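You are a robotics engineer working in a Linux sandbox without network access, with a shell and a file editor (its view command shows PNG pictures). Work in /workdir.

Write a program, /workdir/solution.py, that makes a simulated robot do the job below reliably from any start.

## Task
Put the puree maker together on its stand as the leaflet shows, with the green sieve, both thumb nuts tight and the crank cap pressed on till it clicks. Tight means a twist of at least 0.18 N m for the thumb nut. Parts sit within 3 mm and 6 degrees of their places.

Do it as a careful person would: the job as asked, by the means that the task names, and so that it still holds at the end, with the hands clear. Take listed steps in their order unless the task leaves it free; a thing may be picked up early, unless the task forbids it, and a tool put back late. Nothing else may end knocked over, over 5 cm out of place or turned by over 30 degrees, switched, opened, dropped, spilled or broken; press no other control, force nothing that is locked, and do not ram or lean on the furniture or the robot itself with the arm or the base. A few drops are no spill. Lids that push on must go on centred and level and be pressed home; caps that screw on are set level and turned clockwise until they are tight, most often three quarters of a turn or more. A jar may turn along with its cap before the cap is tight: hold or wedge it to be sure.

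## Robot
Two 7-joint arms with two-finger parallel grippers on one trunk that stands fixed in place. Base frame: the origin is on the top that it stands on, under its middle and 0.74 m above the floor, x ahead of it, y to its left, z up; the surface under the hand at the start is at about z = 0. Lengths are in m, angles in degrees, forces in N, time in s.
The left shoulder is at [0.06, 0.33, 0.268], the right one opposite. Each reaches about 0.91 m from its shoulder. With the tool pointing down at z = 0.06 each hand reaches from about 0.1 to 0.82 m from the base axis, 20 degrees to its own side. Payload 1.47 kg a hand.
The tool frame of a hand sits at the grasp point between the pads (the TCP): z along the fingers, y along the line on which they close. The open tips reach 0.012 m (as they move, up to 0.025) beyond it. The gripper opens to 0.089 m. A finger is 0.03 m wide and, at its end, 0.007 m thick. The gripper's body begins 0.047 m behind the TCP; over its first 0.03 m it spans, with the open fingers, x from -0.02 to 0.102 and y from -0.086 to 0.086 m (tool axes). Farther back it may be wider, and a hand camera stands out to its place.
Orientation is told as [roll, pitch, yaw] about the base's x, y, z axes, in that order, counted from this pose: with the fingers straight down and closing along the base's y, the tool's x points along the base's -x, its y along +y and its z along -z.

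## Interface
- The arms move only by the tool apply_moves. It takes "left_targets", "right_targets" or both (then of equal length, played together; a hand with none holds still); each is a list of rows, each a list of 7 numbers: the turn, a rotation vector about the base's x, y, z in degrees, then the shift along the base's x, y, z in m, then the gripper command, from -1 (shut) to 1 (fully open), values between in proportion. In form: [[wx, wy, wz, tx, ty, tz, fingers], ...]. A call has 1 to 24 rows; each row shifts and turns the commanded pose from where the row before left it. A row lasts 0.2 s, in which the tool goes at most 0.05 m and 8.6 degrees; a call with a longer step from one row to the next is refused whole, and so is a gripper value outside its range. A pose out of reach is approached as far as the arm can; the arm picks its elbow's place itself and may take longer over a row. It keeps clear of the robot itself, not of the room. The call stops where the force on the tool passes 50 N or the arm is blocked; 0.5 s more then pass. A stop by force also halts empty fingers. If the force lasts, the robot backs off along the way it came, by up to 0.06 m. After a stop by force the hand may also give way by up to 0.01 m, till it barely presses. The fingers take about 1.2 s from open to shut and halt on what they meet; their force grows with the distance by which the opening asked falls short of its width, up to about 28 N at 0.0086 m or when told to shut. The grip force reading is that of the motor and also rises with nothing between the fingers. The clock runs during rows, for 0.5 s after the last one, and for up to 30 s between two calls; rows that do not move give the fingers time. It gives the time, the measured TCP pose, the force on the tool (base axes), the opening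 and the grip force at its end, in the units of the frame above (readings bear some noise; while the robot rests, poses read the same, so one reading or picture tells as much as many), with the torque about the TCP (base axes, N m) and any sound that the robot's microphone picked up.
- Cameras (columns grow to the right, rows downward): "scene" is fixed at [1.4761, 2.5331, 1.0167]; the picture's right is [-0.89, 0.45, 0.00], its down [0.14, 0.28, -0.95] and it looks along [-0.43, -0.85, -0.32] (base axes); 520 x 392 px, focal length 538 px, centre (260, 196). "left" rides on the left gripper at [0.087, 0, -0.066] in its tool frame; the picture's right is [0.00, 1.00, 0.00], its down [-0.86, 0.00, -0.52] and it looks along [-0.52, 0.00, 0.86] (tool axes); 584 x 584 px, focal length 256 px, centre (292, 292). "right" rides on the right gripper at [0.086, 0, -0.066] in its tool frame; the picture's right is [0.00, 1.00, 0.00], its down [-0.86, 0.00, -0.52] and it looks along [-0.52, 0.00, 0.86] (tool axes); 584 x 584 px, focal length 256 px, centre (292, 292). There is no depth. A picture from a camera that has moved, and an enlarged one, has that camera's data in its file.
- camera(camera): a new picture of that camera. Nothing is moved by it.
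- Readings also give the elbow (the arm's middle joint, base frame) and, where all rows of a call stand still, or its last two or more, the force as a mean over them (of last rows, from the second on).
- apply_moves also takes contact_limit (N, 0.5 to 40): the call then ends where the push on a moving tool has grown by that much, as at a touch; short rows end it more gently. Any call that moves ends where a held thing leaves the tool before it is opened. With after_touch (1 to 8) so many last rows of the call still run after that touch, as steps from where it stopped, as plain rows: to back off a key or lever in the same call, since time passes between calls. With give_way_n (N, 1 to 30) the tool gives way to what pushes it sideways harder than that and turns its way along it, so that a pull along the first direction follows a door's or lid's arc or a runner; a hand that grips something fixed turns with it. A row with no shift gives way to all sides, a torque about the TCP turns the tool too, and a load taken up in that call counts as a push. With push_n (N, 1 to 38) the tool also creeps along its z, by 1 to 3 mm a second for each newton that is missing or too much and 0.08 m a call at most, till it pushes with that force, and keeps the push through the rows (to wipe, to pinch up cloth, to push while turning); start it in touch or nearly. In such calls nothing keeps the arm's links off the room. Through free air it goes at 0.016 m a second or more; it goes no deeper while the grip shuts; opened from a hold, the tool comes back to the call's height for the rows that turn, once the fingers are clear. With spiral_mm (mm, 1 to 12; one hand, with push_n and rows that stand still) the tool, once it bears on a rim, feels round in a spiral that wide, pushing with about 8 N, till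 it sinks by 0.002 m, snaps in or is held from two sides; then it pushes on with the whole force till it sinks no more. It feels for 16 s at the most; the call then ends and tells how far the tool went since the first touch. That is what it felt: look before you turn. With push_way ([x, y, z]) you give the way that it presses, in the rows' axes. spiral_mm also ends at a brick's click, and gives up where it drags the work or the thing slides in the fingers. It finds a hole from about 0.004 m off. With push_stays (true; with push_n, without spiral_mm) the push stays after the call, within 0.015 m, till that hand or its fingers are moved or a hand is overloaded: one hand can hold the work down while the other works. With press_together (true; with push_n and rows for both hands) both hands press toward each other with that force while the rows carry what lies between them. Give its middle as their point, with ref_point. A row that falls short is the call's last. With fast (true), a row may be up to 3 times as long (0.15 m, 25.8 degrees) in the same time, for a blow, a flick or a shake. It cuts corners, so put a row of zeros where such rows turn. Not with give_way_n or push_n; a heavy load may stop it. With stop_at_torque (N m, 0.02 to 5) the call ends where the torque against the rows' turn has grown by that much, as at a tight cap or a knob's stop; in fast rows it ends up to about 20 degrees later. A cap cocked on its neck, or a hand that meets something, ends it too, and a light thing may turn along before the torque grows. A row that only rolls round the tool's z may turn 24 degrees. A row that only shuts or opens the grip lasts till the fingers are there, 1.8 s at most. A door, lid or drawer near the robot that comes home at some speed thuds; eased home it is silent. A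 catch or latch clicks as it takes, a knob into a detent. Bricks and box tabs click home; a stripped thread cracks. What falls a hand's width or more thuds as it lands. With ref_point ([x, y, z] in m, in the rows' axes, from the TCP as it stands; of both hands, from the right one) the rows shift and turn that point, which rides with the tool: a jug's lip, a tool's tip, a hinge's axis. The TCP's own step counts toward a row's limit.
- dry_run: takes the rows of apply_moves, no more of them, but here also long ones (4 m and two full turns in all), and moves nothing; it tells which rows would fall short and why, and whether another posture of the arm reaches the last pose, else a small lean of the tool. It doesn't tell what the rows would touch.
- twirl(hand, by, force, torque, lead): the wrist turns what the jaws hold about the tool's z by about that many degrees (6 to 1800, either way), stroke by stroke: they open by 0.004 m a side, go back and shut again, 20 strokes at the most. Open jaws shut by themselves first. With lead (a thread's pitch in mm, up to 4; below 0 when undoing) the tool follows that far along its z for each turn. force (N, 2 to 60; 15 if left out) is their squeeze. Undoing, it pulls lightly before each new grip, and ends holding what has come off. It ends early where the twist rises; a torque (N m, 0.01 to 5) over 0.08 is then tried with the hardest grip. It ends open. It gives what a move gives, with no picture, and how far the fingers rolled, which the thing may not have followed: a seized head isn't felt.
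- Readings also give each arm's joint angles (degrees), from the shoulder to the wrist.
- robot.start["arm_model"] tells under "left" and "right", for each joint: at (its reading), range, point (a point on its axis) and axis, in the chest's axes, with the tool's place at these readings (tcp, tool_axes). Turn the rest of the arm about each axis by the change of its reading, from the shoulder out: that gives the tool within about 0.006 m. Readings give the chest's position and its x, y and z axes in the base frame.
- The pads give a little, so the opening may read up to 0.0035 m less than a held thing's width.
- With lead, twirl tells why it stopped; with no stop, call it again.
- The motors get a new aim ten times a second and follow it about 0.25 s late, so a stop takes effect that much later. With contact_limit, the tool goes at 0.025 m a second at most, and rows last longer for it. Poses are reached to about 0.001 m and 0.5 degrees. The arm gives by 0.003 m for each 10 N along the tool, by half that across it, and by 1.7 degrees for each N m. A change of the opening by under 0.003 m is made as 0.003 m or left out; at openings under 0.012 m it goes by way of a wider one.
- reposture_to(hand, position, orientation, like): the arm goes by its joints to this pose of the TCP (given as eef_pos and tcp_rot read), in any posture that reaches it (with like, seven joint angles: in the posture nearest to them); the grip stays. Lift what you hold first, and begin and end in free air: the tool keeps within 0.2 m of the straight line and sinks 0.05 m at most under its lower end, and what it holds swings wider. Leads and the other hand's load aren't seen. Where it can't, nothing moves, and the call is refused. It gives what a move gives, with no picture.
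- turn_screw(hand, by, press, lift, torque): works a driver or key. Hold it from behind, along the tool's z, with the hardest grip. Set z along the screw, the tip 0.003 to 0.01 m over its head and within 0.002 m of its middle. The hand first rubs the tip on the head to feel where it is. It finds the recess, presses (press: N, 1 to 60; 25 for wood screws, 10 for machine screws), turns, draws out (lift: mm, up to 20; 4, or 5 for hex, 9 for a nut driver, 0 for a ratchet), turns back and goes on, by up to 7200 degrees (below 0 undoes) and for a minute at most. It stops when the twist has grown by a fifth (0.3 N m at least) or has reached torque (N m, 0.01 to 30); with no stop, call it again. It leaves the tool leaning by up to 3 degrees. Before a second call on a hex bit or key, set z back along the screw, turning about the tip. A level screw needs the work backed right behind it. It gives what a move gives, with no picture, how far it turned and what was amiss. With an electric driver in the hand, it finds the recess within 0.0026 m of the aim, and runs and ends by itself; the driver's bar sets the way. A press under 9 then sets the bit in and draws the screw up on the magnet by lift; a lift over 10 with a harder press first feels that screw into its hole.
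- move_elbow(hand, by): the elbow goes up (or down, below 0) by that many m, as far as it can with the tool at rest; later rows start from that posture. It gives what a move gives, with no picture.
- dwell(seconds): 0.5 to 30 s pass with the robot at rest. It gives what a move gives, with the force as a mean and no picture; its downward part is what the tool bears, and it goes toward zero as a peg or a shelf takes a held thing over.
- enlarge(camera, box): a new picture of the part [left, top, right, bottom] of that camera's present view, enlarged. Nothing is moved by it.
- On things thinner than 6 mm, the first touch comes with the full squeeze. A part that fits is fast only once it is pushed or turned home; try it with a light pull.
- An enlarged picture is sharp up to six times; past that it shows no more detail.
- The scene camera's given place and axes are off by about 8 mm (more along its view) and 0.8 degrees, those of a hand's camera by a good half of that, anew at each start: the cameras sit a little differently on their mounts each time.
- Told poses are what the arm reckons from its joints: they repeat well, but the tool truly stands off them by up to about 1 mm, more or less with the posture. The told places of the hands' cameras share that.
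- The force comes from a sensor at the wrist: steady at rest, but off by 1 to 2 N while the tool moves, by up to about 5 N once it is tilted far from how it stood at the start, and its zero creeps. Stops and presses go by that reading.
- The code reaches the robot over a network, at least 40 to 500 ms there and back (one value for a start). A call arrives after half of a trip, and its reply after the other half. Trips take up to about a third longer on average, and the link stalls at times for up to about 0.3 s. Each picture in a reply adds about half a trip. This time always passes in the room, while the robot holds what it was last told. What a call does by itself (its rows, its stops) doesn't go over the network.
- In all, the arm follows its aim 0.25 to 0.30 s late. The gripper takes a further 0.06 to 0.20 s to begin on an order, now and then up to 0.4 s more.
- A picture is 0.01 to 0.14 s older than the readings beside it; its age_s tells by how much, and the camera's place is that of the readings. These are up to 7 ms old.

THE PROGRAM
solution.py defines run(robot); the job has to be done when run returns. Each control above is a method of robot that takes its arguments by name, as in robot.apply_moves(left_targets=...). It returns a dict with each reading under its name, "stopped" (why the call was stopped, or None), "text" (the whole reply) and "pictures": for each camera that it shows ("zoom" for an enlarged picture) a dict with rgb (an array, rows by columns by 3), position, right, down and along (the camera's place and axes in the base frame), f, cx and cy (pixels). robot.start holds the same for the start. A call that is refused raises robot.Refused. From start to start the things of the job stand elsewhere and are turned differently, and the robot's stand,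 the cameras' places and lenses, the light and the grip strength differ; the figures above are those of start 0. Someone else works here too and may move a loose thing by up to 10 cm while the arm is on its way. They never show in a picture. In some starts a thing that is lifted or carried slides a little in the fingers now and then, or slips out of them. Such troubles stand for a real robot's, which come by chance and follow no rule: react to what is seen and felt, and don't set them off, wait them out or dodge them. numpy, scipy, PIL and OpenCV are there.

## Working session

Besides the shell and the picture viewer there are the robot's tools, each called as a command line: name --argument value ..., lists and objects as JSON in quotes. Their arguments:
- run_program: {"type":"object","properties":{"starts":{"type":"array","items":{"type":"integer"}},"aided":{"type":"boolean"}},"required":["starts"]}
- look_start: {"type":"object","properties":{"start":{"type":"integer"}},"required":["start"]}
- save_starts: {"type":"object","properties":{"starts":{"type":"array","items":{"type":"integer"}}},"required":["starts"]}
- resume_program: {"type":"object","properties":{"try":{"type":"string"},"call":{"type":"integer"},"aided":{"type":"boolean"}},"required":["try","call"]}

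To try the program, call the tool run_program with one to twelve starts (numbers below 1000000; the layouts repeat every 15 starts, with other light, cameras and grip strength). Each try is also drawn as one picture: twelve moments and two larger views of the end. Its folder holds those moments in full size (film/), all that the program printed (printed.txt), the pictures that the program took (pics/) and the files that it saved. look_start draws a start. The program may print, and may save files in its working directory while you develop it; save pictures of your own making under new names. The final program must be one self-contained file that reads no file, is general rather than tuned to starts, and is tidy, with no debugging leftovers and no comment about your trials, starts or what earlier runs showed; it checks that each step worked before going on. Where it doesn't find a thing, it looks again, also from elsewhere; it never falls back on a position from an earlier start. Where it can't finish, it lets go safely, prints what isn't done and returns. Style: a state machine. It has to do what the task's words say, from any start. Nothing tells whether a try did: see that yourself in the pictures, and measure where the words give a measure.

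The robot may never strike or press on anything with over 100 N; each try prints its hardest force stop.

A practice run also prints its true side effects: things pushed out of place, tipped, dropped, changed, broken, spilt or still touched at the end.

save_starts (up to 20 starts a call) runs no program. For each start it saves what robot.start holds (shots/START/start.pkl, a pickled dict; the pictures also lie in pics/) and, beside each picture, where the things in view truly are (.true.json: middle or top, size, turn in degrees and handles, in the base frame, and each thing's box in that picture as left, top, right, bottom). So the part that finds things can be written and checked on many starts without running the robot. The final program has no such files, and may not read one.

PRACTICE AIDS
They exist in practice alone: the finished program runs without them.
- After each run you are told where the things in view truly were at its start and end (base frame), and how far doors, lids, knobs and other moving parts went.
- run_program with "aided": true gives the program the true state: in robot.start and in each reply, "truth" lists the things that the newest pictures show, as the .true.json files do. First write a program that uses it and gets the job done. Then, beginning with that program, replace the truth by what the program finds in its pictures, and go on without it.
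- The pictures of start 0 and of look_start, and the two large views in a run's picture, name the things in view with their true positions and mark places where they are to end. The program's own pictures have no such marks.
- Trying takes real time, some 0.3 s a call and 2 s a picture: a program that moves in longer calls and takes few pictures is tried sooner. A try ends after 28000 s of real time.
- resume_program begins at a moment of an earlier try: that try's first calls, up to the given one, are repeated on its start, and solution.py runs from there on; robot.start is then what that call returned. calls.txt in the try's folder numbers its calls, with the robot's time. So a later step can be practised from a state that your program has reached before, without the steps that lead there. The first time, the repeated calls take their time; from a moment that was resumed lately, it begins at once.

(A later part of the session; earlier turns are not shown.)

```bash
cd /workdir && python3 build.py && diff solution.py tmp/clean_v7.py && echo same; cat src/a_base.py src/b_kin.py src/f_hand.py
```

```text
same
"""Assemble the puree maker on its stand, in the order of the leaflet.

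The hand cameras find the parts by colour and shape and measure them by fitting outline models.
Each camera is calibrated on the stand before its hand is used.  A state machine (class Job)
fetches one part after the other, seats it by sight and feel, and checks it before going on.
Lengths are in metres, angles in radians unless a name says otherwise.
"""
from copy import copy
from dataclasses import dataclass, field, replace
from functools import cached_property
from itertools import chain, product

import cv2
import numpy as np
from scipy.spatial import Delaunay, cKDTree
from scipy.spatial.transform import Rotation

rad, deg = np.radians, np.degrees
UP = np.array([0.0, 0.0, 1.0])
TOOL_DOWN = np.diag([-1.0, 1.0, -1.0])


# ---------------------------------------------------------------- geometry

def norm(v):
    return np.linalg.norm(v, axis=-1)


def unit(v):
    return v / np.maximum(norm(v), 1e-12)[..., None]


def wrap(angle, period=2 * np.pi):
    return (angle + period / 2) % period - period / 2


def turn(axis, angle):
    """Rotation matrices about coordinate axis 0, 1 or 2, for one angle or an array of them."""
    angle = np.asarray(angle, float)
    i, j = (axis + 1) % 3, (axis + 2) % 3
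    m = np.zeros(angle.shape + (3, 3))
    m[..., axis, axis] = 1
    m[..., i, i] = m[..., j, j] = np.cos(angle)
    m[..., j, i] = np.sin(angle)
    m[..., i, j] = -m[..., j, i]
    return m


def rotvec(matrix):
    return Rotation.from_matrix(matrix).as_rotvec()


def rotmat(vector):
    return cv2.Rodrigues(np.asarray(vector, float))[0]


class Pose:
    """A rigid transform: position p and rotation R."""

    def __init__(self, p=(0, 0, 0), R=None):
        self.p = np.array(p, float)
        self.R = np.eye(3) if R is None else np.array(R, float)

    @staticmethod
    def level(x, y, z=0.0, yaw=0.0):
        return Pose((x, y, z), turn(2, yaw))

    def __matmul__(self, other):
        return Pose(self(other.p), self.R @ other.R)

    def __call__(self, points):
        return np.asarray(points) @ self.R.T + self.p

    def inverse(self):
        return Pose(-self.p @ self.R, self.R.T)

    def shifted(self, by):
        return Pose(self.p + by, self.R)

    def at_height(self, z):
        return Pose((self.p[0], self.p[1], z), self.R)

    def toward(self, other, share):
        return Pose(self.p + share * (other.p - self.p), rotmat(share * rotvec(other.R @ self.R.T)) @ self.R)

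    @property
    def yaw(self):
        return np.arctan2(self.R[1, 0] - self.R[0, 1], self.R[0, 0] + self.R[1, 1])

    @property
    def tilt(self):
        return np.arccos(np.clip(self.R[2, 2], -1, 1))


def tool_at(position, yaw):
    """The tool pointing down, its camera looking in the direction yaw."""
    return Pose(position, turn(2, yaw) @ TOOL_DOWN)


# ---------------------------------------------------------------- kinematics

HAND_CORNERS = np.array([(0, 0.05, 0.025), (0, -0.05, 0.025), (0.103, 0, -0.053), (-0.056, 0, -0.078),
                         (0, 0.09, -0.04), (0, -0.09, -0.04)])


class Arm:
    """Forward and closed-form inverse kinematics, with all joints counted about +z or +y."""

    def __init__(self, model, chest):
        points, axes = np.array(model["point"]), unit(np.array(model["axis"]))
        tcp, frame = np.array(model["tcp"]), np.array(model["tool_axes"]).T
        for i, reading in enumerate(rad(model["at"])):
            back = rotmat(-reading * axes[i])
            points[i + 1:] = (points[i + 1:] - points[i]) @ back.T + points[i]
            axes[i + 1:] = axes[i + 1:] @ back.T
            tcp, frame = back @ (tcp - points[i]) + points[i], back @ frame
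        self.sign = np.sign(axes.sum(1))
        self.low, self.high = np.sort(rad(model["range"]) * self.sign[:, None]).T
        self.shoulder = points[0] + chest
        self.upper, self.fore, self.hand = (
            link * (1, 0, 1) for link in (points[3] - points[0], points[4] - points[3], tcp - points[4]))
        self.flange = np.round(frame)

    def forward(self, q):
        """Elbow, wrist and TCP positions and the tool's rotation."""
        q = np.asarray(q)
        m = turn(2, q[..., 0]) @ turn(1, q[..., 1]) @ turn(2, q[..., 2])
        elbow = self.shoulder + m @ self.upper
        m = m @ turn(1, q[..., 3])
        wrist = elbow + m @ self.fore
        m = m @ turn(2, q[..., 4]) @ turn(1, q[..., 5])
        return elbow, wrist, wrist + m @ self.hand, m @ turn(2, q[..., 6]) @ self.flange

    def tool(self, q):
        return Pose(*self.forward(q)[2:])

    def lowest(self, q):
        """The height of the lowest point of the arm beyond its shoulder, over all the given postures."""
        elbow, wrist, tcp, frame = self.forward(q)
        hand = tcp[..., 2, None] + frame[..., 2, :] @ HAND_CORNERS.T
        return min(hand.min(), elbow[..., 2].min() - 0.06, wrist[..., 2].min() - 0.06)

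    def limbs(self, q):
        """Spheres (x, y, z, radius) along the arm, from its foot to the gripper's body."""
        elbow, wrist, tcp, frame = self.forward(q)
        joints = [self.shoulder * (1, 1, 0), self.shoulder, elbow, wrist, tcp - 0.25 * frame[:, 2],
                  tcp - 0.11 * frame[:, 2]]
        return np.concatenate([np.c_[np.linspace(a, b, n), np.full(n, r)] for a, b, n, r in zip(
            joints, joints[1:], (7, 7, 8, 2, 4), (0.065, 0.065, 0.055, 0.05, 0.05))])

    def postures(self, pose):
        """The joint angles that reach a pose, sampled over the last joint's range."""
        q7 = rad(np.arange(-170, 171, 5.0))
        m6 = pose.R @ self.flange.T @ turn(2, -q7)
        wrist, hinge = pose.p - self.shoulder - m6 @ self.hand, m6[..., 1]
        a, b = norm(self.upper), norm(self.fore)
        bend = (norm(wrist) ** 2 - a * a - b * b) / (2 * a * b)
        q4 = (np.arccos(bend.clip(-1, 1)) + np.arctan2(self.upper[0], self.upper[2])
              - np.arctan2(self.fore[0], self.fore[2]))
        elbow = turn(1, q4)
        line, forearm = unit(self.upper + elbow @ self.fore), elbow[..., 2]
        along = (line * forearm).sum(1)
        across = forearm - along[:, None] * line
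        local = np.stack([line, unit(across), np.cross(line, unit(across))], -2)
        wrist = unit(wrist)
        lean = (wrist * hinge).sum(1)
        side = hinge - lean[:, None] * wrist
        swivel = -along * lean / np.maximum(norm(across) * norm(side), 1e-9)
        possible = (abs(bend) < 1) & (abs(swivel) < 1)
        rest = np.sqrt((1 - swivel ** 2).clip(0))[:, None] * np.cross(wrist, unit(side))
        found = []
        for branch in (1, -1):
            out = swivel[:, None] * unit(side) + branch * rest
            m3 = np.stack([wrist, out, np.cross(wrist, out)], -1) @ local
            n = np.swapaxes(m3 @ elbow, 1, 2) @ m6
            q5, q6 = np.arctan2(-n[:, 0, 1], n[:, 1, 1]), np.arctan2(-n[:, 2, 0], n[:, 2, 2])
            for s in (1, -1):
                q = np.c_[np.arctan2(s * m3[:, 1, 2], s * m3[:, 0, 2]), s * np.arccos(m3[:, 2, 2].clip(-1, 1)),
                          np.arctan2(s * m3[:, 2, 1], -s * m3[:, 2, 0]), q4, q5, q6, q7]
                found.append(q[possible & ((q > self.low) & (q < self.high)).all(1)])
        return np.concatenate(found)

    def strain(self, q):
        """A cost that grows near the joints' ends, with a stretched arm and with the elbow's swivel."""
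        room = np.minimum(q - self.low, self.high - q)
        near_end = (np.maximum(0, 1 - room / rad([25, 35, 25, 14, 12, 15, 35])) ** 2).sum(-1)
        stretched = np.maximum(0, 1 - (q[..., 3] - rad(22)) / rad(35)) ** 2
        swivel = np.sin(q[..., 4]) ** 2 + 0.3 * q[..., 2] ** 2
        return 4 * near_end + 4 * stretched + swivel


# ---------------------------------------------------------------- the hands

FULL_OPENING = 0.089
CEILING = 0.305  # Nothing on the table stands nearly as high.
SIDES = {"left": 1, "right": -1}
# Parked, each hand is out at its side and the shoulder's housing points to the back.
PARKED = {"left": rad([-70, 0, 160, 85, 0, 95, 0]), "right": rad([-90, 0, 0, 85, 0, 95, 0])}


class Hand:
    """One arm with its gripper and camera, its latest readings and sound, and the postures that did not work out."""

    def __init__(self, robot, side, team):
        self.robot, self.side, self.team = robot, side, team
        self.arm = Arm(robot.start["arm_model"][side], robot.start["chest position"])
        self.mount, self.gain, self.stand = Pose(), np.ones(3, np.float32), None
        self.shunned, self.sound = [], None
        self.read(robot.start)
        self.grip = min(1.0, 2 * self.width / FULL_OPENING - 1)
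        self.first_picture = robot.start["pictures"][side]
        self.lens = self.pose.inverse() @ told_pose(self.first_picture)

    def read(self, reply):
        side = self.side
        turned = Rotation.from_euler("xyz", reply[side + "_tcp_rot"], degrees=True)
        self.pose = Pose(reply[side + "_eef_pos"], turned.as_matrix() @ TOOL_DOWN)
        self.q = rad(reply[side + "_joint angles"]) * self.arm.sign
        self.force, self.width = np.array(reply[side + "_contact_force"]), reply[side + "_width"]
        self.reply, self.sound = reply, reply.get("heard") or self.sound

    def call(self, control, **arguments):
        """Run a control of the robot; True unless it was stopped."""
        self.read(getattr(self.robot, control)(**arguments))
        return not self.reply["stopped"]

    def rows(self, path, step):
        rows, here = [], self.pose
        for goal in path:
            shift, spin = goal.p - here.p, deg(rotvec(goal.R @ here.R.T))
            count = int(max(1, np.ceil(norm(shift) / step), np.ceil(norm(spin) / 8)))
            rows += [np.r_[spin / count, shift / count, self.grip].tolist()] * count
            here = goal
        return rows

    def play(self, rows, **options):
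        return all(self.call("apply_moves", **{self.side + "_targets": rows[i:i + 24]}, **options)
                   for i in range(0, len(rows), 24))

    def move(self, *path, step=0.04, **options):
        """Follow a path of poses; True if the hand got to its end."""
        return self.play(self.rows(path, step), **options) and self.near(path[-1], 0.004, 2.5)

    def stay(self, count=1, **options):
        return self.play([[0, 0, 0, 0, 0, 0, self.grip]] * count, **options)

    def can_follow(self, *path):
        rows = [[*deg(rotvec(b.R @ a.R.T)).tolist(), *(b.p - a.p).tolist(), self.grip]
                for a, b in zip((self.pose, *path), path)]
        try:
            return "fall short" not in self.robot.dry_run(**{self.side + "_targets": rows})["text"]
        except self.robot.Refused:
            return False

    def touch(self, goal, force=5):
        """Go slowly toward a pose; True if something was met on the way."""
        return not self.play(self.rows([goal], 0.04), contact_limit=force)

    def near(self, goal, distance, angle):
        return norm(goal.p - self.pose.p) < distance and norm(rotvec(goal.R @ self.pose.R.T)) < rad(angle)

    def set_opening(self, width):
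        self.grip = float(np.clip(2 * width / FULL_OPENING - 1, -1, 1))
        self.stay()

    def reposture(self, q):
        """Go by the joints to a posture, by way of upright ones if the arm would dip; False if that fails."""
        def upright(q):
            return np.array([q[0], 0, q[2], rad(85), 0, rad(95), q[6]])

        def lowest(stops):
            return min(CEILING, *(self.arm.lowest(np.linspace(a, b, 25)) for a, b in zip(stops, stops[1:])))

        stops = max(([self.q, *vias, q] for vias in (
            [], [upright(q)], [upright(self.q)], [upright(self.q), upright(q)])), key=lowest)
        note("  reposture", self.side, len(stops), lowest(stops), deg(self.q).round(), deg(q).round()) if lowest(stops) < CEILING else None
        return all(self.swing_to(stop) for stop in stops[1:])

    def swing_to(self, q):
        """Turn the joints evenly to a posture, in legs that keep the tool near a straight line."""
        track = self.arm.forward(np.linspace(self.q, q, 25))[2]
        legs = int(np.ceil(np.sqrt(norm(track - np.linspace(track[0], track[-1], 25)).max() / 0.1)))
        for via in np.linspace(self.q, q, legs + 1)[1:]:
            goal = self.arm.tool(via)
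            try:
                if not self.call("reposture_to", hand=self.side, position=goal.p.tolist(),
                                 orientation=Rotation.from_matrix(goal.R @ TOOL_DOWN).as_euler("xyz", True).tolist(),
                                 like=deg(via * self.arm.sign).tolist()):
                    return False
            except self.robot.Refused:
                return False
        return True

    def balance(self, views):
        """Set the camera's colour gain by the wood of the table."""
        table = np.stack(np.meshgrid(np.arange(0.1, 0.5, 0.01), np.arange(-0.4, 0.4, 0.01), 0), -1).reshape(1, -1, 3)
        rgb = np.concatenate([view.sample(view.raw, view.project(table))[0] for view in views])
        self.gain = WOOD / np.median(rgb[(rgb[:, 0] > 1.08 * rgb[:, 1]) & (rgb[:, 1] > 1.08 * rgb[:, 2])], 0)

    def frame(self, points, margin):
        """The square part of the camera's picture that shows the points."""
        picture = self.first_picture
        local = (self.pose @ self.lens @ self.mount).inverse()(points)
        scale, size = picture["f"] / np.maximum(local[:, 2:], 0.02), len(picture["rgb"])
        pixels = (picture["cx"], picture["cy"]) + scale * local[:, :2]
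        low, high = (pixels - scale * margin).min(0).clip(0, size), (pixels + scale * margin).max(0).clip(0, size)
        width = int(np.clip((high - low).max(), size / 6 + 1, size))
        left, top = np.clip((low + high - width) / 2, 0, size - width).astype(int).tolist()
        return [left, top, left + width, top + width]

    def look(self, points=None, margin=0.008):
        """A view of the hand's camera, enlarged on the points if some are given."""
        if points is None:
            picture = self.robot.camera(camera=self.side)["pictures"][self.side]
        else:
            picture = self.robot.enlarge(camera=self.side, box=self.frame(points, margin))["pictures"]["zoom"]
        self.pose = told_pose(picture) @ self.lens.inverse()
        return View(picture, self, np.concatenate([hand.arm.limbs(hand.q) for hand in self.team]))
```

```bash
cd /workdir && cat src/c_shape.py src/e_scene.py
```

```text
# ---------------------------------------------------------------- shapes

FAR, ALL, NEAR = -1, 0, 1
# Colour weights under which a face is brighter than what lies around it.
YELLOW, GREEN, RED, WHITE = (0.5, 0.5, -1.2), (-1, 1, 0), (1, -1.2, 0), (0, 0, 1)
STEEL, BLACK, PALE = (-0.3, 0, 1), (-0.5, -0.5, 0), (1, 0, 0)


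def arc(radius, z, angles, x=0.0, y=0.0):
    return np.stack(np.broadcast_arrays(x + radius * np.cos(angles), y + radius * np.sin(angles), z), 1)


def disc(radius, z, x=0.0, y=0.0, sides=None):
    """A polygon whose sides touch the circle, the first of them facing +x."""
    sides = sides or 4 * int(np.clip(radius / 0.0012, 4, 18))
    return arc(radius / np.cos(np.pi / sides), z, (np.arange(sides) - 0.5) * 2 * np.pi / sides, x, y)


def hole(*args, **options):
    return disc(*args, **options)[::-1]


def slab(x0, x1, half_width, z, corner=0.0):
    quarter = np.linspace(0, np.pi / 2, 4 if corner else 1)
    w = half_width - corner
    centres = [(x1 - corner, w), (x0 + corner, w), (x0 + corner, -w), (x1 - corner, -w)]
    return np.concatenate([arc(corner, z, quarter + k * np.pi / 2, *c) for k, c in enumerate(centres)])


@dataclass
class Solid:
    """A convex prism under a counter-clockwise outline; a clockwise outline is a hole.

    Its top edge shows in the given tone on the side named by rim, its lower edge if foot is set.
    With a taper its foot is so many times as wide as its top; it is nowhere thicker than `thick`.
    """
    top: np.ndarray
    low: float = 0.0
    tone: tuple = None
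    rim: int = FAR
    foot: bool = False
    taper: float = 1.0
    thick: float = 1.0

    @property
    def filled(self):
        return cv2.contourArea(self.top[:, :2].astype(np.float32), oriented=True) > 0

    @cached_property
    def corners(self):
        middle = self.top.mean(0)
        foot = middle + self.taper * (self.top - middle)
        foot[:, 2] = np.maximum(self.low, self.top[:, 2] - self.thick)
        return np.r_[self.top, foot]

    def border(self):
        """Points along the outline and the outward normals there."""
        sides = np.roll(self.top, -1, 0) - self.top
        spacing = np.clip(norm(sides).sum() / 40, 0.001, 0.006)
        counts = np.maximum(1, np.round(norm(sides) / spacing)).astype(int)
        shares = np.concatenate([(np.arange(n) + 0.5) / n for n in counts])
        sides = np.repeat(sides, counts, 0)
        return np.repeat(self.top, counts, 0) + shares[:, None] * sides, unit(np.cross(sides, UP))

    def covers(self, points):
        outline = (1000 * self.top[:, :2]).astype(np.float32)
        inside = [cv2.pointPolygonTest(outline, tuple(1000 * p[:2]), True) > -0.5 for p in points]
        return np.array(inside) & (points[:, 2] > self.low - 0.001) & (points[:, 2] < self.top[:, 2].max() + 0.001)


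@dataclass(eq=False)
class Rest:
    """A way of lying on the table: rolled about the thing's own axis, then tipped over about y (degrees)."""
    tip: float
    roll: float
    pose: Pose


class Shape:
    """The model of a thing, made of solids.

    It is searched for by its colour on a map of the given level and cell size.
    Its form repeats after so many degrees, 0 if it is round.  Fits start from each of its spins (degrees).
    Besides standing upright it can lie as given in `falls`, by tip and roll.
    """

    def __init__(self, colour, level, cell, repeat, *solids, spins=(0,), falls=()):
        self.colour, self.level, self.cell, self.repeat = colour, level, cell, rad(repeat)
        self.spins = [Pose.level(0, 0, 0, spin) for spin in rad(spins)]
        self.solids = [solid for solid in solids if solid.filled]
        self.holes = [solid for solid in solids if not solid.filled]
        self.cloud = np.concatenate([solid.border()[0] for solid in self.solids])
        self.corners = np.concatenate([solid.corners for solid in self.solids])
        self.radius = norm(self.cloud[:, :2]).max()
        self.rests = [self.rest(*way) for way in ((0, 0), *falls)]
        edges = []
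        for solid in solids:
            if solid.tone is None:
                continue
            points, normals = solid.border()
            for line, side in [(points, solid.rim)] + solid.foot * [(points * (1, 1, 0) + solid.low * UP, NEAR)]:
                free = np.ones(len(line), bool)
                for other in self.solids:
                    if other is not solid and solid.filled:
                        free &= ~other.covers(line)
                edges.append(np.c_[line, normals, np.tile((*solid.tone, side), (len(line), 1))][free])
        self.points, self.normals, self.tones, self.sides = np.split(np.concatenate(edges), [3, 6, 9], 1)

    def rest(self, tip, roll):
        R = turn(1, rad(tip)) @ turn(2, rad(roll))
        points = self.corners @ R.T
        return Rest(tip, roll, Pose(-points.min(0) - np.ptp(points, axis=0) * (0.5, 0.5, 0), R))

    def yaws(self, rest, cell):
        """The directions in which it has to be tried on a map of that cell size."""
        period = 2 * np.pi if rest.tip % 180 else self.repeat
        return np.linspace(0, period, int(period * self.radius / (2.5 * cell)) + 1, False)

    def template(self, pose, eye, cell):
        """A kernel that answers to the thing's outline on a bare surround, as an eye sees it on the map."""
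        def cells(points):
            rays = pose(points) - eye
            return (eye + rays * (self.level - eye[2]) / rays[:, 2:])[:, :2] / cell

        half = int(abs(cells(self.corners)).max()) + 6
        plan = np.zeros((2, 2 * half + 1, 2 * half + 1), np.uint8)
        mouths = [hole.top for hole in self.holes if (pose.inverse()(eye)[2] > 0) == (hole.top[0, 2] > 0)]
        for layer, outlines in zip(plan, ([solid.corners for solid in self.solids], mouths)):
            for outline in outlines:
                hull = cv2.convexHull(np.round(16 * (cells(outline) + half)).astype(np.int32))
                cv2.fillConvexPoly(layer, hull, 1, shift=4)
        inside = (cv2.distanceTransform(plan[0], cv2.DIST_L2, 3) > 1.2) & (plan[1] == 0)
        away = cv2.distanceTransform(1 - plan[0], cv2.DIST_L2, 3)
        around = (away > 0.5) & (away < 4.5)
        return (inside / inside.sum() - around / around.sum()).astype(np.float32) / 2


POST, STUD_TIP = 0.085, 0.1428
ENDS = (-POST, POST)
LOBES = np.linspace(0, 2 * np.pi, 48, False)
BLADE = Pose(0.002 * UP, turn(0, rad(21)))(
    np.r_[arc(0.038, 0.0, rad(np.linspace(0, 72, 7))), [(0.008, 0.008, 0), (0.008, 0, 0)]])

STAND = Shape(
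    "mint", 0.012, 0.005, 180,
    Solid(slab(-0.1148, 0.1148, 0.0648, 0.011, 0.025), 0, GREEN),
    Solid(disc(0.0422, 0.0176), 0.012, PALE), Solid(hole(0.038, 0.0176), 0.012, PALE),
    *(Solid(disc(0.0042, 0.0134, x, y), 0.012, (1, -1, 0), foot=True) for x in ENDS for y in (-0.042, 0.042)),
    *(Solid(disc(0.0074, 0.1117, x), 0.012, WHITE, NEAR) for x in ENDS),
    *(Solid(disc(0.004, STUD_TIP, x), 0.1117) for x in ENDS))
BOWL = Shape("yellow", 0.045, 0.004, 0, Solid(disc(0.05, 0.052), 0, YELLOW, taper=0.78), Solid(hole(0.034, 0.003)))
HOPPER = Shape(
    "light", 0.05, 0.004, 180,
    Solid(disc(0.064, 0.05), 0, WHITE, taper=0.69), Solid(hole(0.04, 0.003)),
    *(Solid(slab(x, x + 0.023, 0.011, 0.0497), 0.044, WHITE) for x in (-POST, POST - 0.023)),
    *(Solid(disc(0.013, 0.05, x), 0.044, WHITE, ALL) for x in ENDS),
    *(Solid(hole(0.0045, 0.05, x), 0.044, WHITE, ALL) for x in ENDS), spins=(0, -3, 3))
SIEVE, COARSE_SIEVE = (
    Shape(colour, 0.003, 0.004, 0, Solid(disc(0.0408, 0.0027), 0.0003, tone, foot=True),
          Solid(disc(0.0065, 0.018)))
    for colour, tone in (("green", GREEN), ("red", RED)))
PADDLE = Shape(
    "dark", 0.012, 0.0025, 120,
    *(Solid(BLADE @ turn(2, rad(k)).T, 0, BLACK, ALL, thick=0.0025) for k in (0, 120, 240)),
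    Solid(disc(0.012, 0.021)), Solid(disc(0.0055, 0.076), 0.021), Solid(disc(0.0027, 0.088), 0.076, STEEL, ALL),
    falls=[(111, 20)])
BAR = Shape(
    "light", 0.007, 0.0025, 180,
    Solid(slab(-POST, POST, 0.0076, 0.0067), 0, STEEL, ALL),
    Solid(disc(0.0123, 0.0158), 0, STEEL, ALL), Solid(hole(0.0063, 0.0158), 0, STEEL, ALL),
    *(Solid(disc(0.0114, 0.0073, x), 0, STEEL, ALL) for x in ENDS),
    *(Solid(hole(0.0045, 0.0073, x), 0, STEEL, ALL) for x in ENDS))
NUT = Shape(
    "dark", 0.012, 0.002, 45,
    Solid(arc(0.0137 + 0.0006 * np.cos(8 * LOBES), 0.0162, LOBES), 0.006, BLACK, foot=True), Solid(disc(0.008, 0.006)),
    spins=(0, -15, 15), falls=[(90, 0), (180, 0)])
CRANK = Shape(
    "red", 0.012, 0.0025, 360,
    Solid(disc(0.012, 0.012), 0, RED, foot=True), Solid(hole(0.0051, 0.012, sides=6), 0, PALE, ALL),
    Solid(slab(0, 0.06, 0.008, 0.0068), 0.0008, RED, foot=True),
    Solid(disc(0.0098, 0.0375, 0.052), 0.007, RED), Solid(disc(0.005, 0.04, 0.052), 0.0375, taper=1.9),
    falls=[(90, 90), (90, -90), (154, 180)])
CAP = Shape(
    "light", 0.015, 0.002, 0,
    Solid(disc(0.0115, 0.0157), 0, STEEL, foot=True), Solid(disc(0.008, 0.019), 0.0157, taper=1.4),
    Solid(hole(0.005, 0.0)), falls=[(90, 0), (180, 0)])
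CROCK = Shape("blue", 0.075, 0.005, 0, Solid(disc(0.073, 0.085), 0, STEEL))


# ---------------------------------------------------------------- the table

def sheet(across, up):
    """Points in the plane of the leaflet, whose frame lies mid its lower edge with x to the back."""
    across, up = (grid.ravel() for grid in np.meshgrid(across, up))
    return np.c_[0.155 * up, 0.21 * across, 0.265 * up]


LEAFLET_HULL = np.r_[sheet([-1, 1], [0, 1]), slab(0, 0.2, 0.21, 0.0)]
LEAFLET_CLOUD = np.r_[sheet(np.linspace(-1, 1, 22), np.linspace(0, 1, 18)), Solid(slab(0, 0.2, 0.21, 0.01)).border()[0]]


def find_leaflet(views, stand):
    """The pose of the leaflet, which faces the stand, and how well it fits."""
    maps = [(view.colours["light"] - view.colours["wood"]) * view.open_table() for view in views]

    def best(candidates, inset):
        span = np.linspace(0.05, 0.95, 6)
        inner = np.r_[sheet([inset - 1, 1 - inset], span), sheet(2 * span - 1, [inset, 1 - inset])]
        outer = np.r_[sheet([-inset - 1, 1 + inset], span), sheet(2 * span - 1, [-inset, 1 + inset])]
        points = np.r_[inner, outer * (1, 1, 0) + np.maximum(outer[:, 2:], 0) * UP]
        points = points @ np.swapaxes(turn(2, candidates[:, 2]), 1, 2) + candidates[:, None] * (1, 1, 0)
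        seen = sum(view.sample(paper, view.project(points)) for view, paper in zip(views, maps))
        scores = (seen[:, :len(inner)] - seen[:, len(inner):]).mean(1)
        return candidates[scores.argmax()], scores.max()

    way, distance, skew = (grid.ravel() for grid in np.meshgrid(
        rad(np.arange(0, 360, 6)), np.arange(0.12, 0.5, 0.03), rad(np.arange(-48, 49, 8))))
    found, score = best(np.c_[stand.p[:2] + distance[:, None] * np.c_[np.cos(way), np.sin(way)], way + skew], 0.15)
    around = np.stack(np.meshgrid(*[np.arange(-3, 4)] * 3), -1).reshape(-1, 3)
    for step in (0.008, 0.003):
        found, _ = best(found + around * (step, step, 3 * step), 10 * step)
    return Pose.level(*found[:2], 0, found[2]), score


@dataclass(eq=False)
class Thing:
    """A thing, where it is, and how it lies there; its rest is None while that is in doubt."""
    name: str
    shape: Shape
    rest: Rest
    pose: Pose = None
    mounted: bool = False
    false_spots: list = field(default_factory=list)

    @property
    def hulls(self):
        return [self.pose(solid.corners) for solid in self.shape.solids]

    @property
    def cloud(self):
        return self.pose(self.shape.corners if self.pose.tilt > 0.5 else self.shape.cloud)

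    @property
    def middle(self):
        return self.pose(self.rest.pose.inverse().p) if self.rest else self.cloud.mean(0)


class Scene:
    """What is known of the things on the table."""

    def __init__(self, feet):
        self.leaflet, self.feet = None, feet
        self.columns = np.concatenate([disc(radius, z, *foot, sides=40) for z in np.arange(0.02, 0.2, 0.03)
                                       for foot, radius in [((0, 0), 0.038)] + [(foot, 0.072) for foot in feet]])
        self.things = [Thing(name, shape, shape.rests[0]) for name, shape in (
            ("stand", STAND), ("crock", CROCK), ("hopper", HOPPER), ("bowl", BOWL), ("green sieve", SIEVE),
            ("red sieve", COARSE_SIEVE), ("bridge bar", BAR), ("paddle", PADDLE), ("crank", CRANK),
            ("first thumb nut", NUT), ("second thumb nut", NUT), ("crank cap", CAP))]
        self.stand = self.things[0]
        self.stand.mounted = True

    def __getitem__(self, name):
        return next(thing for thing in self.things if thing.name == name)

    def search(self, thing, views, masks, middle=None, half=0.6, least=0.6):
        """Where a thing shows best in the views, or None; by default anywhere below the cameras."""
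        shape, found = thing.shape, []
        rests = [thing.rest] if thing.rest else shape.rests
        for view, mask in zip(views, masks):
            mask = mask.copy()
            for spot in thing.false_spots:
                view.cover(mask, spot)
            score, pose, rest = match(shape, rests, [view], [mask], view.camera.p if middle is None else middle, half)
            if score > 0.45 and half > NEARBY:
                score, pose, rest = match(shape, rests, [view], [mask], pose(rest.pose.inverse().p), NEARBY)
            found.append((score, pose, rest, view))
        score, pose, rest, view = max(found, key=lambda item: item[0])
        if score < least:
            return None
        refined, quality = (pose, 0) if rest.tip else locate(shape, [view], pose)
        return refined if quality > 0.5 else pose

    def find_stand(self, views):
        """Find the stand and the leaflet, whose side of it is its back; False unless both show."""
        pose = self.search(self.stand, views, [view.open_table() for view in views])
        if pose is None:
            return False
        self.leaflet, score = find_leaflet(views, pose)
        note("leaflet", score)
        self.stand.pose = pose @ Pose.level(0, 0, 0, np.pi * (pose.inverse()(self.leaflet.p)[1] < 0))
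        return score > 2

    def update(self, views):
        """Find the things on the table: where they were, else close by, else anywhere; large ones first.

        Gives those that have turned up or moved.
        """
        masks, moved = [view.open_table() for view in views], []

        def cover(hulls):
            for (view, mask), hull in product(zip(views, masks), hulls):
                view.cover(mask, hull)

        def shows(thing):
            return max(view.sample(mask, view.project(thing.cloud[None])).mean() for view, mask in zip(views, masks))

        cover([self.leaflet(LEAFLET_HULL)] + [hull for thing in self.things if thing.mounted for hull in thing.hulls])
        pending = [thing for thing in self.things if not thing.mounted]
        for half in (0.015, 0.13, None):
            for thing in [thing for thing in pending if (thing.pose is None) == (half is None)]:
                before, shape = thing.pose, thing.shape
                if before is None:
                    found = self.search(thing, views, masks)
                else:
                    found = self.search(thing, views, masks, thing.middle, half, 0.6 if shows(thing) > 0.9 else 0.8)
                if found is None:
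                    continue
                if before and found.tilt < 0.5:
                    spin = wrap(found.yaw - before.yaw, shape.repeat) if shape.repeat else 0
                    found = Pose.level(*found.p, before.yaw + spin)
                if before is None or norm(found(shape.cloud) - before(shape.cloud)).max() > 0.012:
                    moved.append(thing)
                thing.pose = found
                pending.remove(thing)
                cover(thing.hulls)
        return moved

    def obstacles(self, but=None):
        """Points on the tops of all things but one."""
        clouds = [thing.cloud for thing in self.things if thing.pose and thing is not but]
        return np.concatenate(clouds + [self.leaflet(LEAFLET_CLOUD), self.columns])

    def free_spots(self, thing, count):
        """Poses at the best few places on the table with room all round for a thing and the hand."""
        known = np.array([*self.feet, self.leaflet.p[:2], *(other.pose.p[:2] for other in self.things if other.pose)])
        spots = np.stack(np.meshgrid(np.arange(0, 0.7, 0.02), np.arange(-0.7, 0.7, 0.02)), -1).reshape(-1, 2)
        spots = spots[Delaunay(known).find_simplex(spots) >= 0]
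        points = np.r_[self.obstacles(but=thing), self.stand.pose.at_height(0.07)(HOPPER.cloud)]
        need = np.maximum(thing.shape.radius + 0.025, np.where(points[:, 2] > 0.06, 0.09, 0.05))
        room = (norm(spots[:, None] - points[:, :2]) - need).min(1)
        reach = np.min([abs(norm(spots - foot) - 0.38) for foot in self.feet], 0)
        merit = 4 * np.minimum(room, 0.03) - reach - 0.3 * norm(spots - self.stand.pose.p[:2])
        chosen = []
        for spot in spots[np.argsort(-merit)][room[np.argsort(-merit)] > -0.015]:
            if len(chosen) < count and all(norm(spot - other) > 0.05 for other in chosen):
                chosen.append(spot)
        return [Pose.level(*spot, 0, yaw) for spot in chosen for yaw in rad(np.arange(0, 360, 45))]
```

```bash
cd /workdir && cat src/g_plan.py
```

```text
# ---------------------------------------------------------------- planning

ALOFT, HOVER, LIFT, BACK_OFF = 0.36, 0.09, 0.03, 0.06
ROUND = tuple(range(0, 360, 15))
LIKENESS = (1, 1, 1, 1, 1, 1, 0.3)  # How much each joint counts when postures are compared.
BULK = np.array([[(0.03, -0.016, 0), (0.103, 0.016, -0.053)],
                 [(-0.056, -0.045, 0), (0.0, 0.045, -0.078)],
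                 [(-0.05, -0.055, 0), (0.05, 0.055, -0.15)]])


@dataclass
class Grasp:
    """The tool's pose in a part's frame, the width that the fingers read there, and a cost."""
    tool: Pose
    width: float
    cost: float

    @property
    def opening(self):
        return self.width + 0.018


def rim_grasps(radius, z, slope, ways, leans=(0,)):
    """Grasps on a sloping wall, with the fingertips at that radius and height."""
    wall = Pose((radius, 0, z), turn(1, rad(slope)))
    return [Grasp(Pose(R=turn(2, rad(way))) @ wall @ Pose(R=turn(0, rad(lean)))
                  @ tool_at(tip_depth(0.005) * UP, rad(side)), 0.005, abs(lean) / 10)
            for way in ways for side in (90, -90) for lean in leans]


def pinch_grasps(width, z, yaws, offsets=(0,), leans=(0,)):
    """Grasps from above with the fingertips at height z, leaning about the closing line."""
    return [Grasp(Pose((x, 0, z + 0.015 * abs(np.sin(rad(lean)))), turn(2, rad(yaw)) @ turn(1, rad(lean)))
                  @ tool_at(tip_depth(width) * UP, 0), width, abs(lean) / 10)
            for yaw in yaws for x in offsets for lean in leans]


def fallen_grasps(rest, waist, leans):
    """Grasps that close along the line about which a part has tipped over, the pads just clear of the table."""
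    x, z, width = waist
    grip = rest.pose((x, 0, z))
    return [Grasp(rest.pose.inverse() @ Pose(grip, turn(1, lean)) @ tool_at((
        min(0, (grip[2] - 0.0015 - 0.005 * np.cos(lean)) / max(np.sin(lean), 0.01) - 0.015), 0,
        tip_depth(width) - 0.005), yaw), width, 0) for lean, yaw in rad(leans)]


@dataclass
class Step:
    """How one part is taken and where it belongs.

    x, z and yaws (degrees) give its place on the stand.  It can first touch at the height `entry`
    above that place, and slides down by itself to the height `rest`.
    The spare grasps only serve to take it out of a tight spot; a step without yaws does only that.
    If it has fallen over it is taken by its waist: x, z and width.
    """
    name: str
    x: float
    z: float
    yaws: tuple
    entry: float
    rest: float
    grasps: list
    spare: list
    waist: tuple = None

    def places(self, stand):
        return [stand @ Pose.level(self.x, 0, self.z, yaw) for yaw in rad(self.yaws)]


LEANS = (-24, -13, 13, 24)
ANY_LEAN = (0, *LEANS)
TURNING, SHIFTING = ((30, 180), (60, 0)), ((0, 0), (0, 180))  # Lean and yaw of the grasps on a fallen part.
FLATS = np.arange(16) * 22.5
BETWEEN_EARS, BESIDE_EARS = (75, 90, 105, 255, 270, 285), (45, 60, 120, 135, 225, 240, 300, 315)
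STEPS = [
    Step("bowl", 0, 0.012, ROUND, 0.008, 0,
         rim_grasps(0.0458, 0.034, 9, ROUND), rim_grasps(0.0458, 0.034, 9, ROUND, (-18, 18))),
    Step("hopper", 0, 0.0675, (0, 180), 0.032, 0,
         rim_grasps(0.054, 0.0345, 29, BETWEEN_EARS), rim_grasps(0.054, 0.0345, 29, BESIDE_EARS)),
    Step("green sieve", 0, 0.0705, ROUND, 0.014, 0, pinch_grasps(0.013, 0.005, ROUND, leans=ANY_LEAN), []),
    Step("paddle", 0, 0.0735, (0, 120, 240), 0.016, 0,
         pinch_grasps(0.011, 0.036, ROUND, leans=ANY_LEAN), [], (0, 0.058, 0.011)),
    Step("bridge bar", 0, 0.1175, (0, 180), 0.045, 0,
         pinch_grasps(0.016, 0.0015, (0, 180), (-0.031, 0.031)),
         pinch_grasps(0.016, 0.0015, (0, 180), (-0.031, 0.031), LEANS)
         + pinch_grasps(0.016, 0.0015, (0, 180), (-0.055, 0.055), ANY_LEAN)),
    *(Step(which + " thumb nut", x, 0.1255, ROUND, 0.018, 0.0075,
           pinch_grasps(0.0275, 0.004, FLATS), pinch_grasps(0.0275, 0.004, FLATS, leans=LEANS), (0, 0.009, 0.0275))
      for which, x in zip(("first", "second"), ENDS)),
    Step("crank", 0, 0.1375, (-60,), 0.025, 0,
         pinch_grasps(0.0245, 0.002, (0, 180)),
         pinch_grasps(0.0245, 0.002, (0, 180), leans=LEANS) + pinch_grasps(0.02, 0.018, ROUND, (0.052,), ANY_LEAN),
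         (0.052, 0.031, 0.02)),
    Step("crank cap", 0, 0.1495, ROUND, 0.013, 0.005,
         pinch_grasps(0.023, 0.004, ROUND), pinch_grasps(0.023, 0.004, ROUND, leans=LEANS), (0, 0.009, 0.023))]


def clearance(tool, width, points):
    """The least distance from the hand, and all that lies behind it, to points it could touch."""
    boxes = np.concatenate([gripper_boxes(width), BULK])
    boxes[:, 0, 2] = -0.3
    lowest = tool(boxes[0, 1] * (CUBE * (2, 2, 0) - (1, 1, -1)))[:, 2].min()
    points = points[(points[:, 2] > lowest - 0.001) & (norm(points[:, :2] - tool.p[:2]) < 0.25)]
    if tool.R[2, 2] > -np.cos(rad(27)):  # Leaning so far, it can meet things below their tops.
        points = np.concatenate([points * (1, 1, share) for share in (1, 0.75, 0.5, 0.25)])
    local = tool.inverse()(points)[:, None]
    return norm(np.maximum(0, np.maximum(boxes[:, 0] - local, local - boxes[:, 1]))).min(initial=0.1)


def crowding(tool, width, points):
    """A cost for little room round the hand, infinite where it would not fit."""
    room = clearance(tool, width, points)
    return np.inf if room < 0.003 else 16 * max(0, 1 - room / 0.018) ** 3


def hidden(thing, eye, points):
    """The share of a thing that others, given by points on their tops, hide from an eye."""
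    targets = thing.cloud[::len(thing.cloud) // 10, None]
    points = points[(points[:, 2] > 0.03) & (norm(points[:, :2] - thing.middle[:2]) < 0.15)]
    offsets, rays = points - targets, eye - targets
    along = (offsets * rays)[..., :2].sum(2) / norm(rays[..., :2]) ** 2
    nearest = np.minimum(along, offsets[..., 2] / rays[..., 2]).clip(0)
    return np.mean((norm((offsets - nearest[..., None] * rays)[..., :2]) < 0.005).any(1))


def posture_for(hand, pose, like=None):
    """The best joint angles for a pose and their cost; near the given ones, if any."""
    arm = hand.arm
    q = arm.postures(pose)
    q = q[abs(q[:, 4]) < rad(100)]
    if not len(q):
        return None, np.inf
    elbow, wrist = arm.forward(q)[:2]
    cost = arm.strain(q) + 30 * np.maximum(0, 0.33 - elbow[:, 2])
    limbs = np.r_[np.linspace(elbow, wrist, 6), np.linspace(wrist, pose((0, 0, -0.25)), 3)][..., :2]
    for column, radius in (((0, 0), 0.08), (arm.shoulder[:2] * (1, -1), 0.13)):
        cost += 10 * np.maximum(0, 1 - (norm(limbs - column).min(0) - radius) / 0.05) ** 2
    wrist_line = pose(np.linspace(-0.06, -0.3, 9)[:, None] * UP)
    cost += 10 * ramp(norm(wrist_line - arm.shoulder * (1, -1, 1)).min(), 0.195, 0.17) ** 2
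    if like is not None:
        cost += (np.maximum(0, abs(q - like) - rad([15, 60, 15, 70, 30, 60, 20])) ** 2).sum(1) * 4
    return q[cost.argmin()], cost.min()


def aloft(hand, pose):
    """A pose high above the given one, drawn in or out to where the arm is at ease."""
    out = (pose.p - hand.arm.shoulder) * (1, 1, 0)
    return pose.shifted(unit(out) * min(0, 0.6 - norm(out))).at_height(ALOFT)


def backed(tool, distance):
    return tool.shifted(-distance * tool.R[:, 2])


@dataclass
class Plan:
    """A hand, its grasp, the part's goal (aside, or on the stand), and the postures on the way."""
    cost: float
    hand: Hand
    grasp: Grasp
    goal: Pose
    aside: bool
    pick: np.ndarray
    place: np.ndarray
    stage: np.ndarray = None


class Planner:
    """Finds the best way to bring a part to its place, or else a step nearer to it."""

    def __init__(self, step, scene, hands):
        self.step, self.scene, self.hands, self.thing = step, scene, hands, scene[step.name]
        self.points, self.known = scene.obstacles(but=self.thing), {}

    def best(self):
        """The best plan, or None."""
        if self.thing.rest.tip:
            return self.first_of(self.rightings())
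        step = self.step
        direct = [plan for hand in self.hands
                  for plan in self.plans(hand, step.grasps, [(place, 0) for place in step.places(hand.stand)], False)]
        if easy := self.first_of(plan for plan in direct if plan.cost < 7):
            return easy
        spots = [(spot, 5) for spot in self.scene.free_spots(self.thing, 6)]
        return self.first_of(chain(direct, *(self.plans(hand, step.grasps + step.spare, spots) for hand in self.hands)))

    def first_of(self, plans):
        """The cheapest of the plans whose grasp can be reached from high above."""
        for plan in sorted(plans, key=lambda plan: plan.cost):
            hover = backed(self.thing.pose @ plan.grasp.tool, HOVER)
            stage = aloft(plan.hand, hover)
            plan.stage, cost = posture_for(plan.hand, stage, plan.pick)
            if cost < 20 and all(clearance(hover.toward(stage, share), plan.grasp.opening, self.points) > 0.003
                                 for share in np.linspace(0, 1, 8)):
                return plan
        return None

    def rate(self, hand, part, grasp, rise):
        """The posture for a grasp on the part in some pose, and its cost."""
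        tool = part @ grasp.tool
        key = (hand.side, *np.round(tool.p, 3), *np.round(tool.R, 2).ravel())
            room = crowding(tool, grasp.opening, self.points)
            q, cost = posture_for(hand, tool) if room < np.inf else (None, np.inf)
            if q is not None:
                cost += room + posture_for(hand, backed(tool, HOVER).shifted(rise * UP), q)[1] / 2
                cost += sum(5 * ramp(deg(abs(q - other) * LIKENESS).max(), 40, 10) for other in hand.shunned)
                forearm = hand.arm.limbs(q)[13:-3] if self.thing.rest.tip else ()
                if any(norm(self.points - sphere[:3]).min() < sphere[3] + 0.06 for sphere in forearm):
                    cost = np.inf
            self.known[key] = q, cost

    def picks(self, hand, grasps):
        for grasp in grasps:
            q, cost = self.rate(hand, self.thing.pose, grasp, 0.08)
            if cost < np.inf:
                eye = backed(self.thing.pose @ grasp.tool, HOVER)(hand.lens.p)
                yield cost + grasp.cost + 12 * hidden(self.thing, eye, self.points), q, grasp

    def plans(self, hand, grasps, goals, aside=True):
        """Plans with the best of the grasps, for goals given with the cost of what is left to do from there."""
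        for pick_cost, pick, grasp in sorted(self.picks(hand, grasps), key=lambda item: item[0])[:8 if aside else 40]:
            for goal, cost in goals:
                place, place_cost = self.rate(hand, goal, grasp, 0)
                if cost + place_cost < np.inf:
                    cost += pick_cost + place_cost + 0.15 * abs(place - pick).sum()
                    yield Plan(cost, hand, grasp, goal, aside, pick, place)

    def rightings(self):
        """Plans that turn a fallen part back by a right angle, or lay it where that is easier."""
        rest, waist, spots = self.thing.rest, self.step.waist, self.scene.free_spots(self.thing, 12)
        rolls = [Pose(R=turn(2, roll)) for roll in rad(FLATS if rest.tip == 180 else [0])]
        for back, leans in ((90, TURNING), (0, SHIFTING)):
            after = self.thing.shape.rest(rest.tip - back, rest.roll)
            then = list(product(self.hands, fallen_grasps(after, waist, TURNING))) if after.tip > 70 else ()
            goals = [spot @ after.pose for spot in spots]
            more = [min((6 + self.rate(hand, goal, grasp, 0.08)[1] for hand, grasp in then), default=0)
                    + 6 * (after.tip == 180) for goal in goals]
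            for hand, grasp, roll in product(self.hands, fallen_grasps(rest, waist, leans), rolls):
                drops = [goal.shifted((0.015 if back else 0) * UP) @ roll.inverse() for goal in goals]
                yield from self.plans(hand, [replace(grasp, tool=roll @ grasp.tool)], list(zip(drops, more)))


def early_steps(scene, hands):
    """Steps that set aside the parts which, even if a little nearer to the stand, would get hard to take."""
    def cost(step, scene):
        plan = Planner(step, scene, hands).best()
        return plan.cost if plan else 100

    later, steps = copy(scene), []
    later.things = [copy(thing) for thing in scene.things]
    for step in STEPS:
        aside, thing = replace(step, yaws=()), later[step.name]
        if thing.pose:
            thing.pose = thing.pose.shifted(0.008 * unit(scene.stand.pose.p - thing.pose.p))
            if (delayed := cost(step, later)) > 9 and cost(aside, scene) < delayed - 1.5:
                steps.append(aside)
        thing.pose = step.places(scene.stand.pose)[0]
    return steps


def carry_paths(plan, start, end, held, shape, points):
    """Ways for the tool from above start to above end that keep hand and part clear, low ones first."""
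    shares, levels = np.linspace(0, 1, 49), np.arange(LIFT, 0.33, 0.02)
    _, _, swept, frames = plan.hand.arm.forward(plan.pick + shares[:, None] * (plan.place - plan.pick))
    swing = np.unwrap([Pose(R=frame @ frames[0].T).yaw for frame in frames])[-1]
    swing += wrap(Pose(R=end.R @ start.R.T).yaw - swing)
    line = start.p + shares[:, None] * (end.p - start.p)
    bow = swept - swept[0] - shares[:, None] * (swept[-1] - swept[0])
    under = start.p[2] - (start @ held).p[2]
    trees = [cKDTree(points[points[:, 2] > level - 0.02, :2]) for level in levels]

    def least_height(tool):
        margin = min(0.02, *(0.008 + 0.3 * norm((tool.p - other.p)[:2]) for other in (start, end)))
        part = (tool @ held)(shape.cloud)[:, :2]
        return next((z for z, tree in zip(levels + under, trees) if tree.query(part)[0].min() > margin
                     and clearance(tool.at_height(z), plan.grasp.width, points) > margin), ALOFT)

    ways = []
    for way, turns in product((line + bow, line), (shares, ramp(shares, 0.4, 1), ramp(shares, 0, 0.6))):
        tools = [Pose(p, turn(2, swing * share) @ start.R) for p, share in zip(way, turns)]
        need = np.array([least_height(tool) for tool in tools])
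        need[[0, -1]] = np.maximum(need[[0, -1]], (start.p[2], end.p[2]))
        need = np.array([need[max(i - 4, 0):i + 5].max() for i in range(0, len(tools), 4)])
        ways.append((np.minimum(np.maximum.accumulate(need), np.maximum.accumulate(need[::-1])[::-1]), tools[::4]))
    ways.sort(key=lambda way: round(way[0].mean() + way[0].max(), 2))
    for floor, (heights, tools) in product((0, 0.14, 0.24), ways):
        yield [tool.at_height(max(z, floor)) for tool, z in zip(tools, heights)]


def viewpoints(thing, scene, hands):
    """Hands and postures for a slanting look at a thing from up to three sides."""
    points, choices = scene.obstacles(but=thing), []
    for hand, way, spin in product(hands, rad(ROUND[::2]), rad([0, -40, 40])):
        tool = tool_at((*thing.middle[:2] - 0.14 * np.array([np.cos(way), np.sin(way)]), ALOFT), way + spin)
        q, cost = posture_for(hand, tool)
        if cost < 10:
            choices.append((cost + abs(spin) + 30 * hidden(thing, tool(hand.lens.p), points), way, hand, q))
    chosen = []
    for _, way, hand, q in sorted(choices, key=lambda choice: choice[0]):
        if len(chosen) < 3 and all(abs(wrap(way - other[0])) > rad(80) for other in chosen):
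            chosen.append((way, hand, q))
    return sorted(((hand, q) for _, hand, q in chosen), key=lambda choice: choice[0].side)
```

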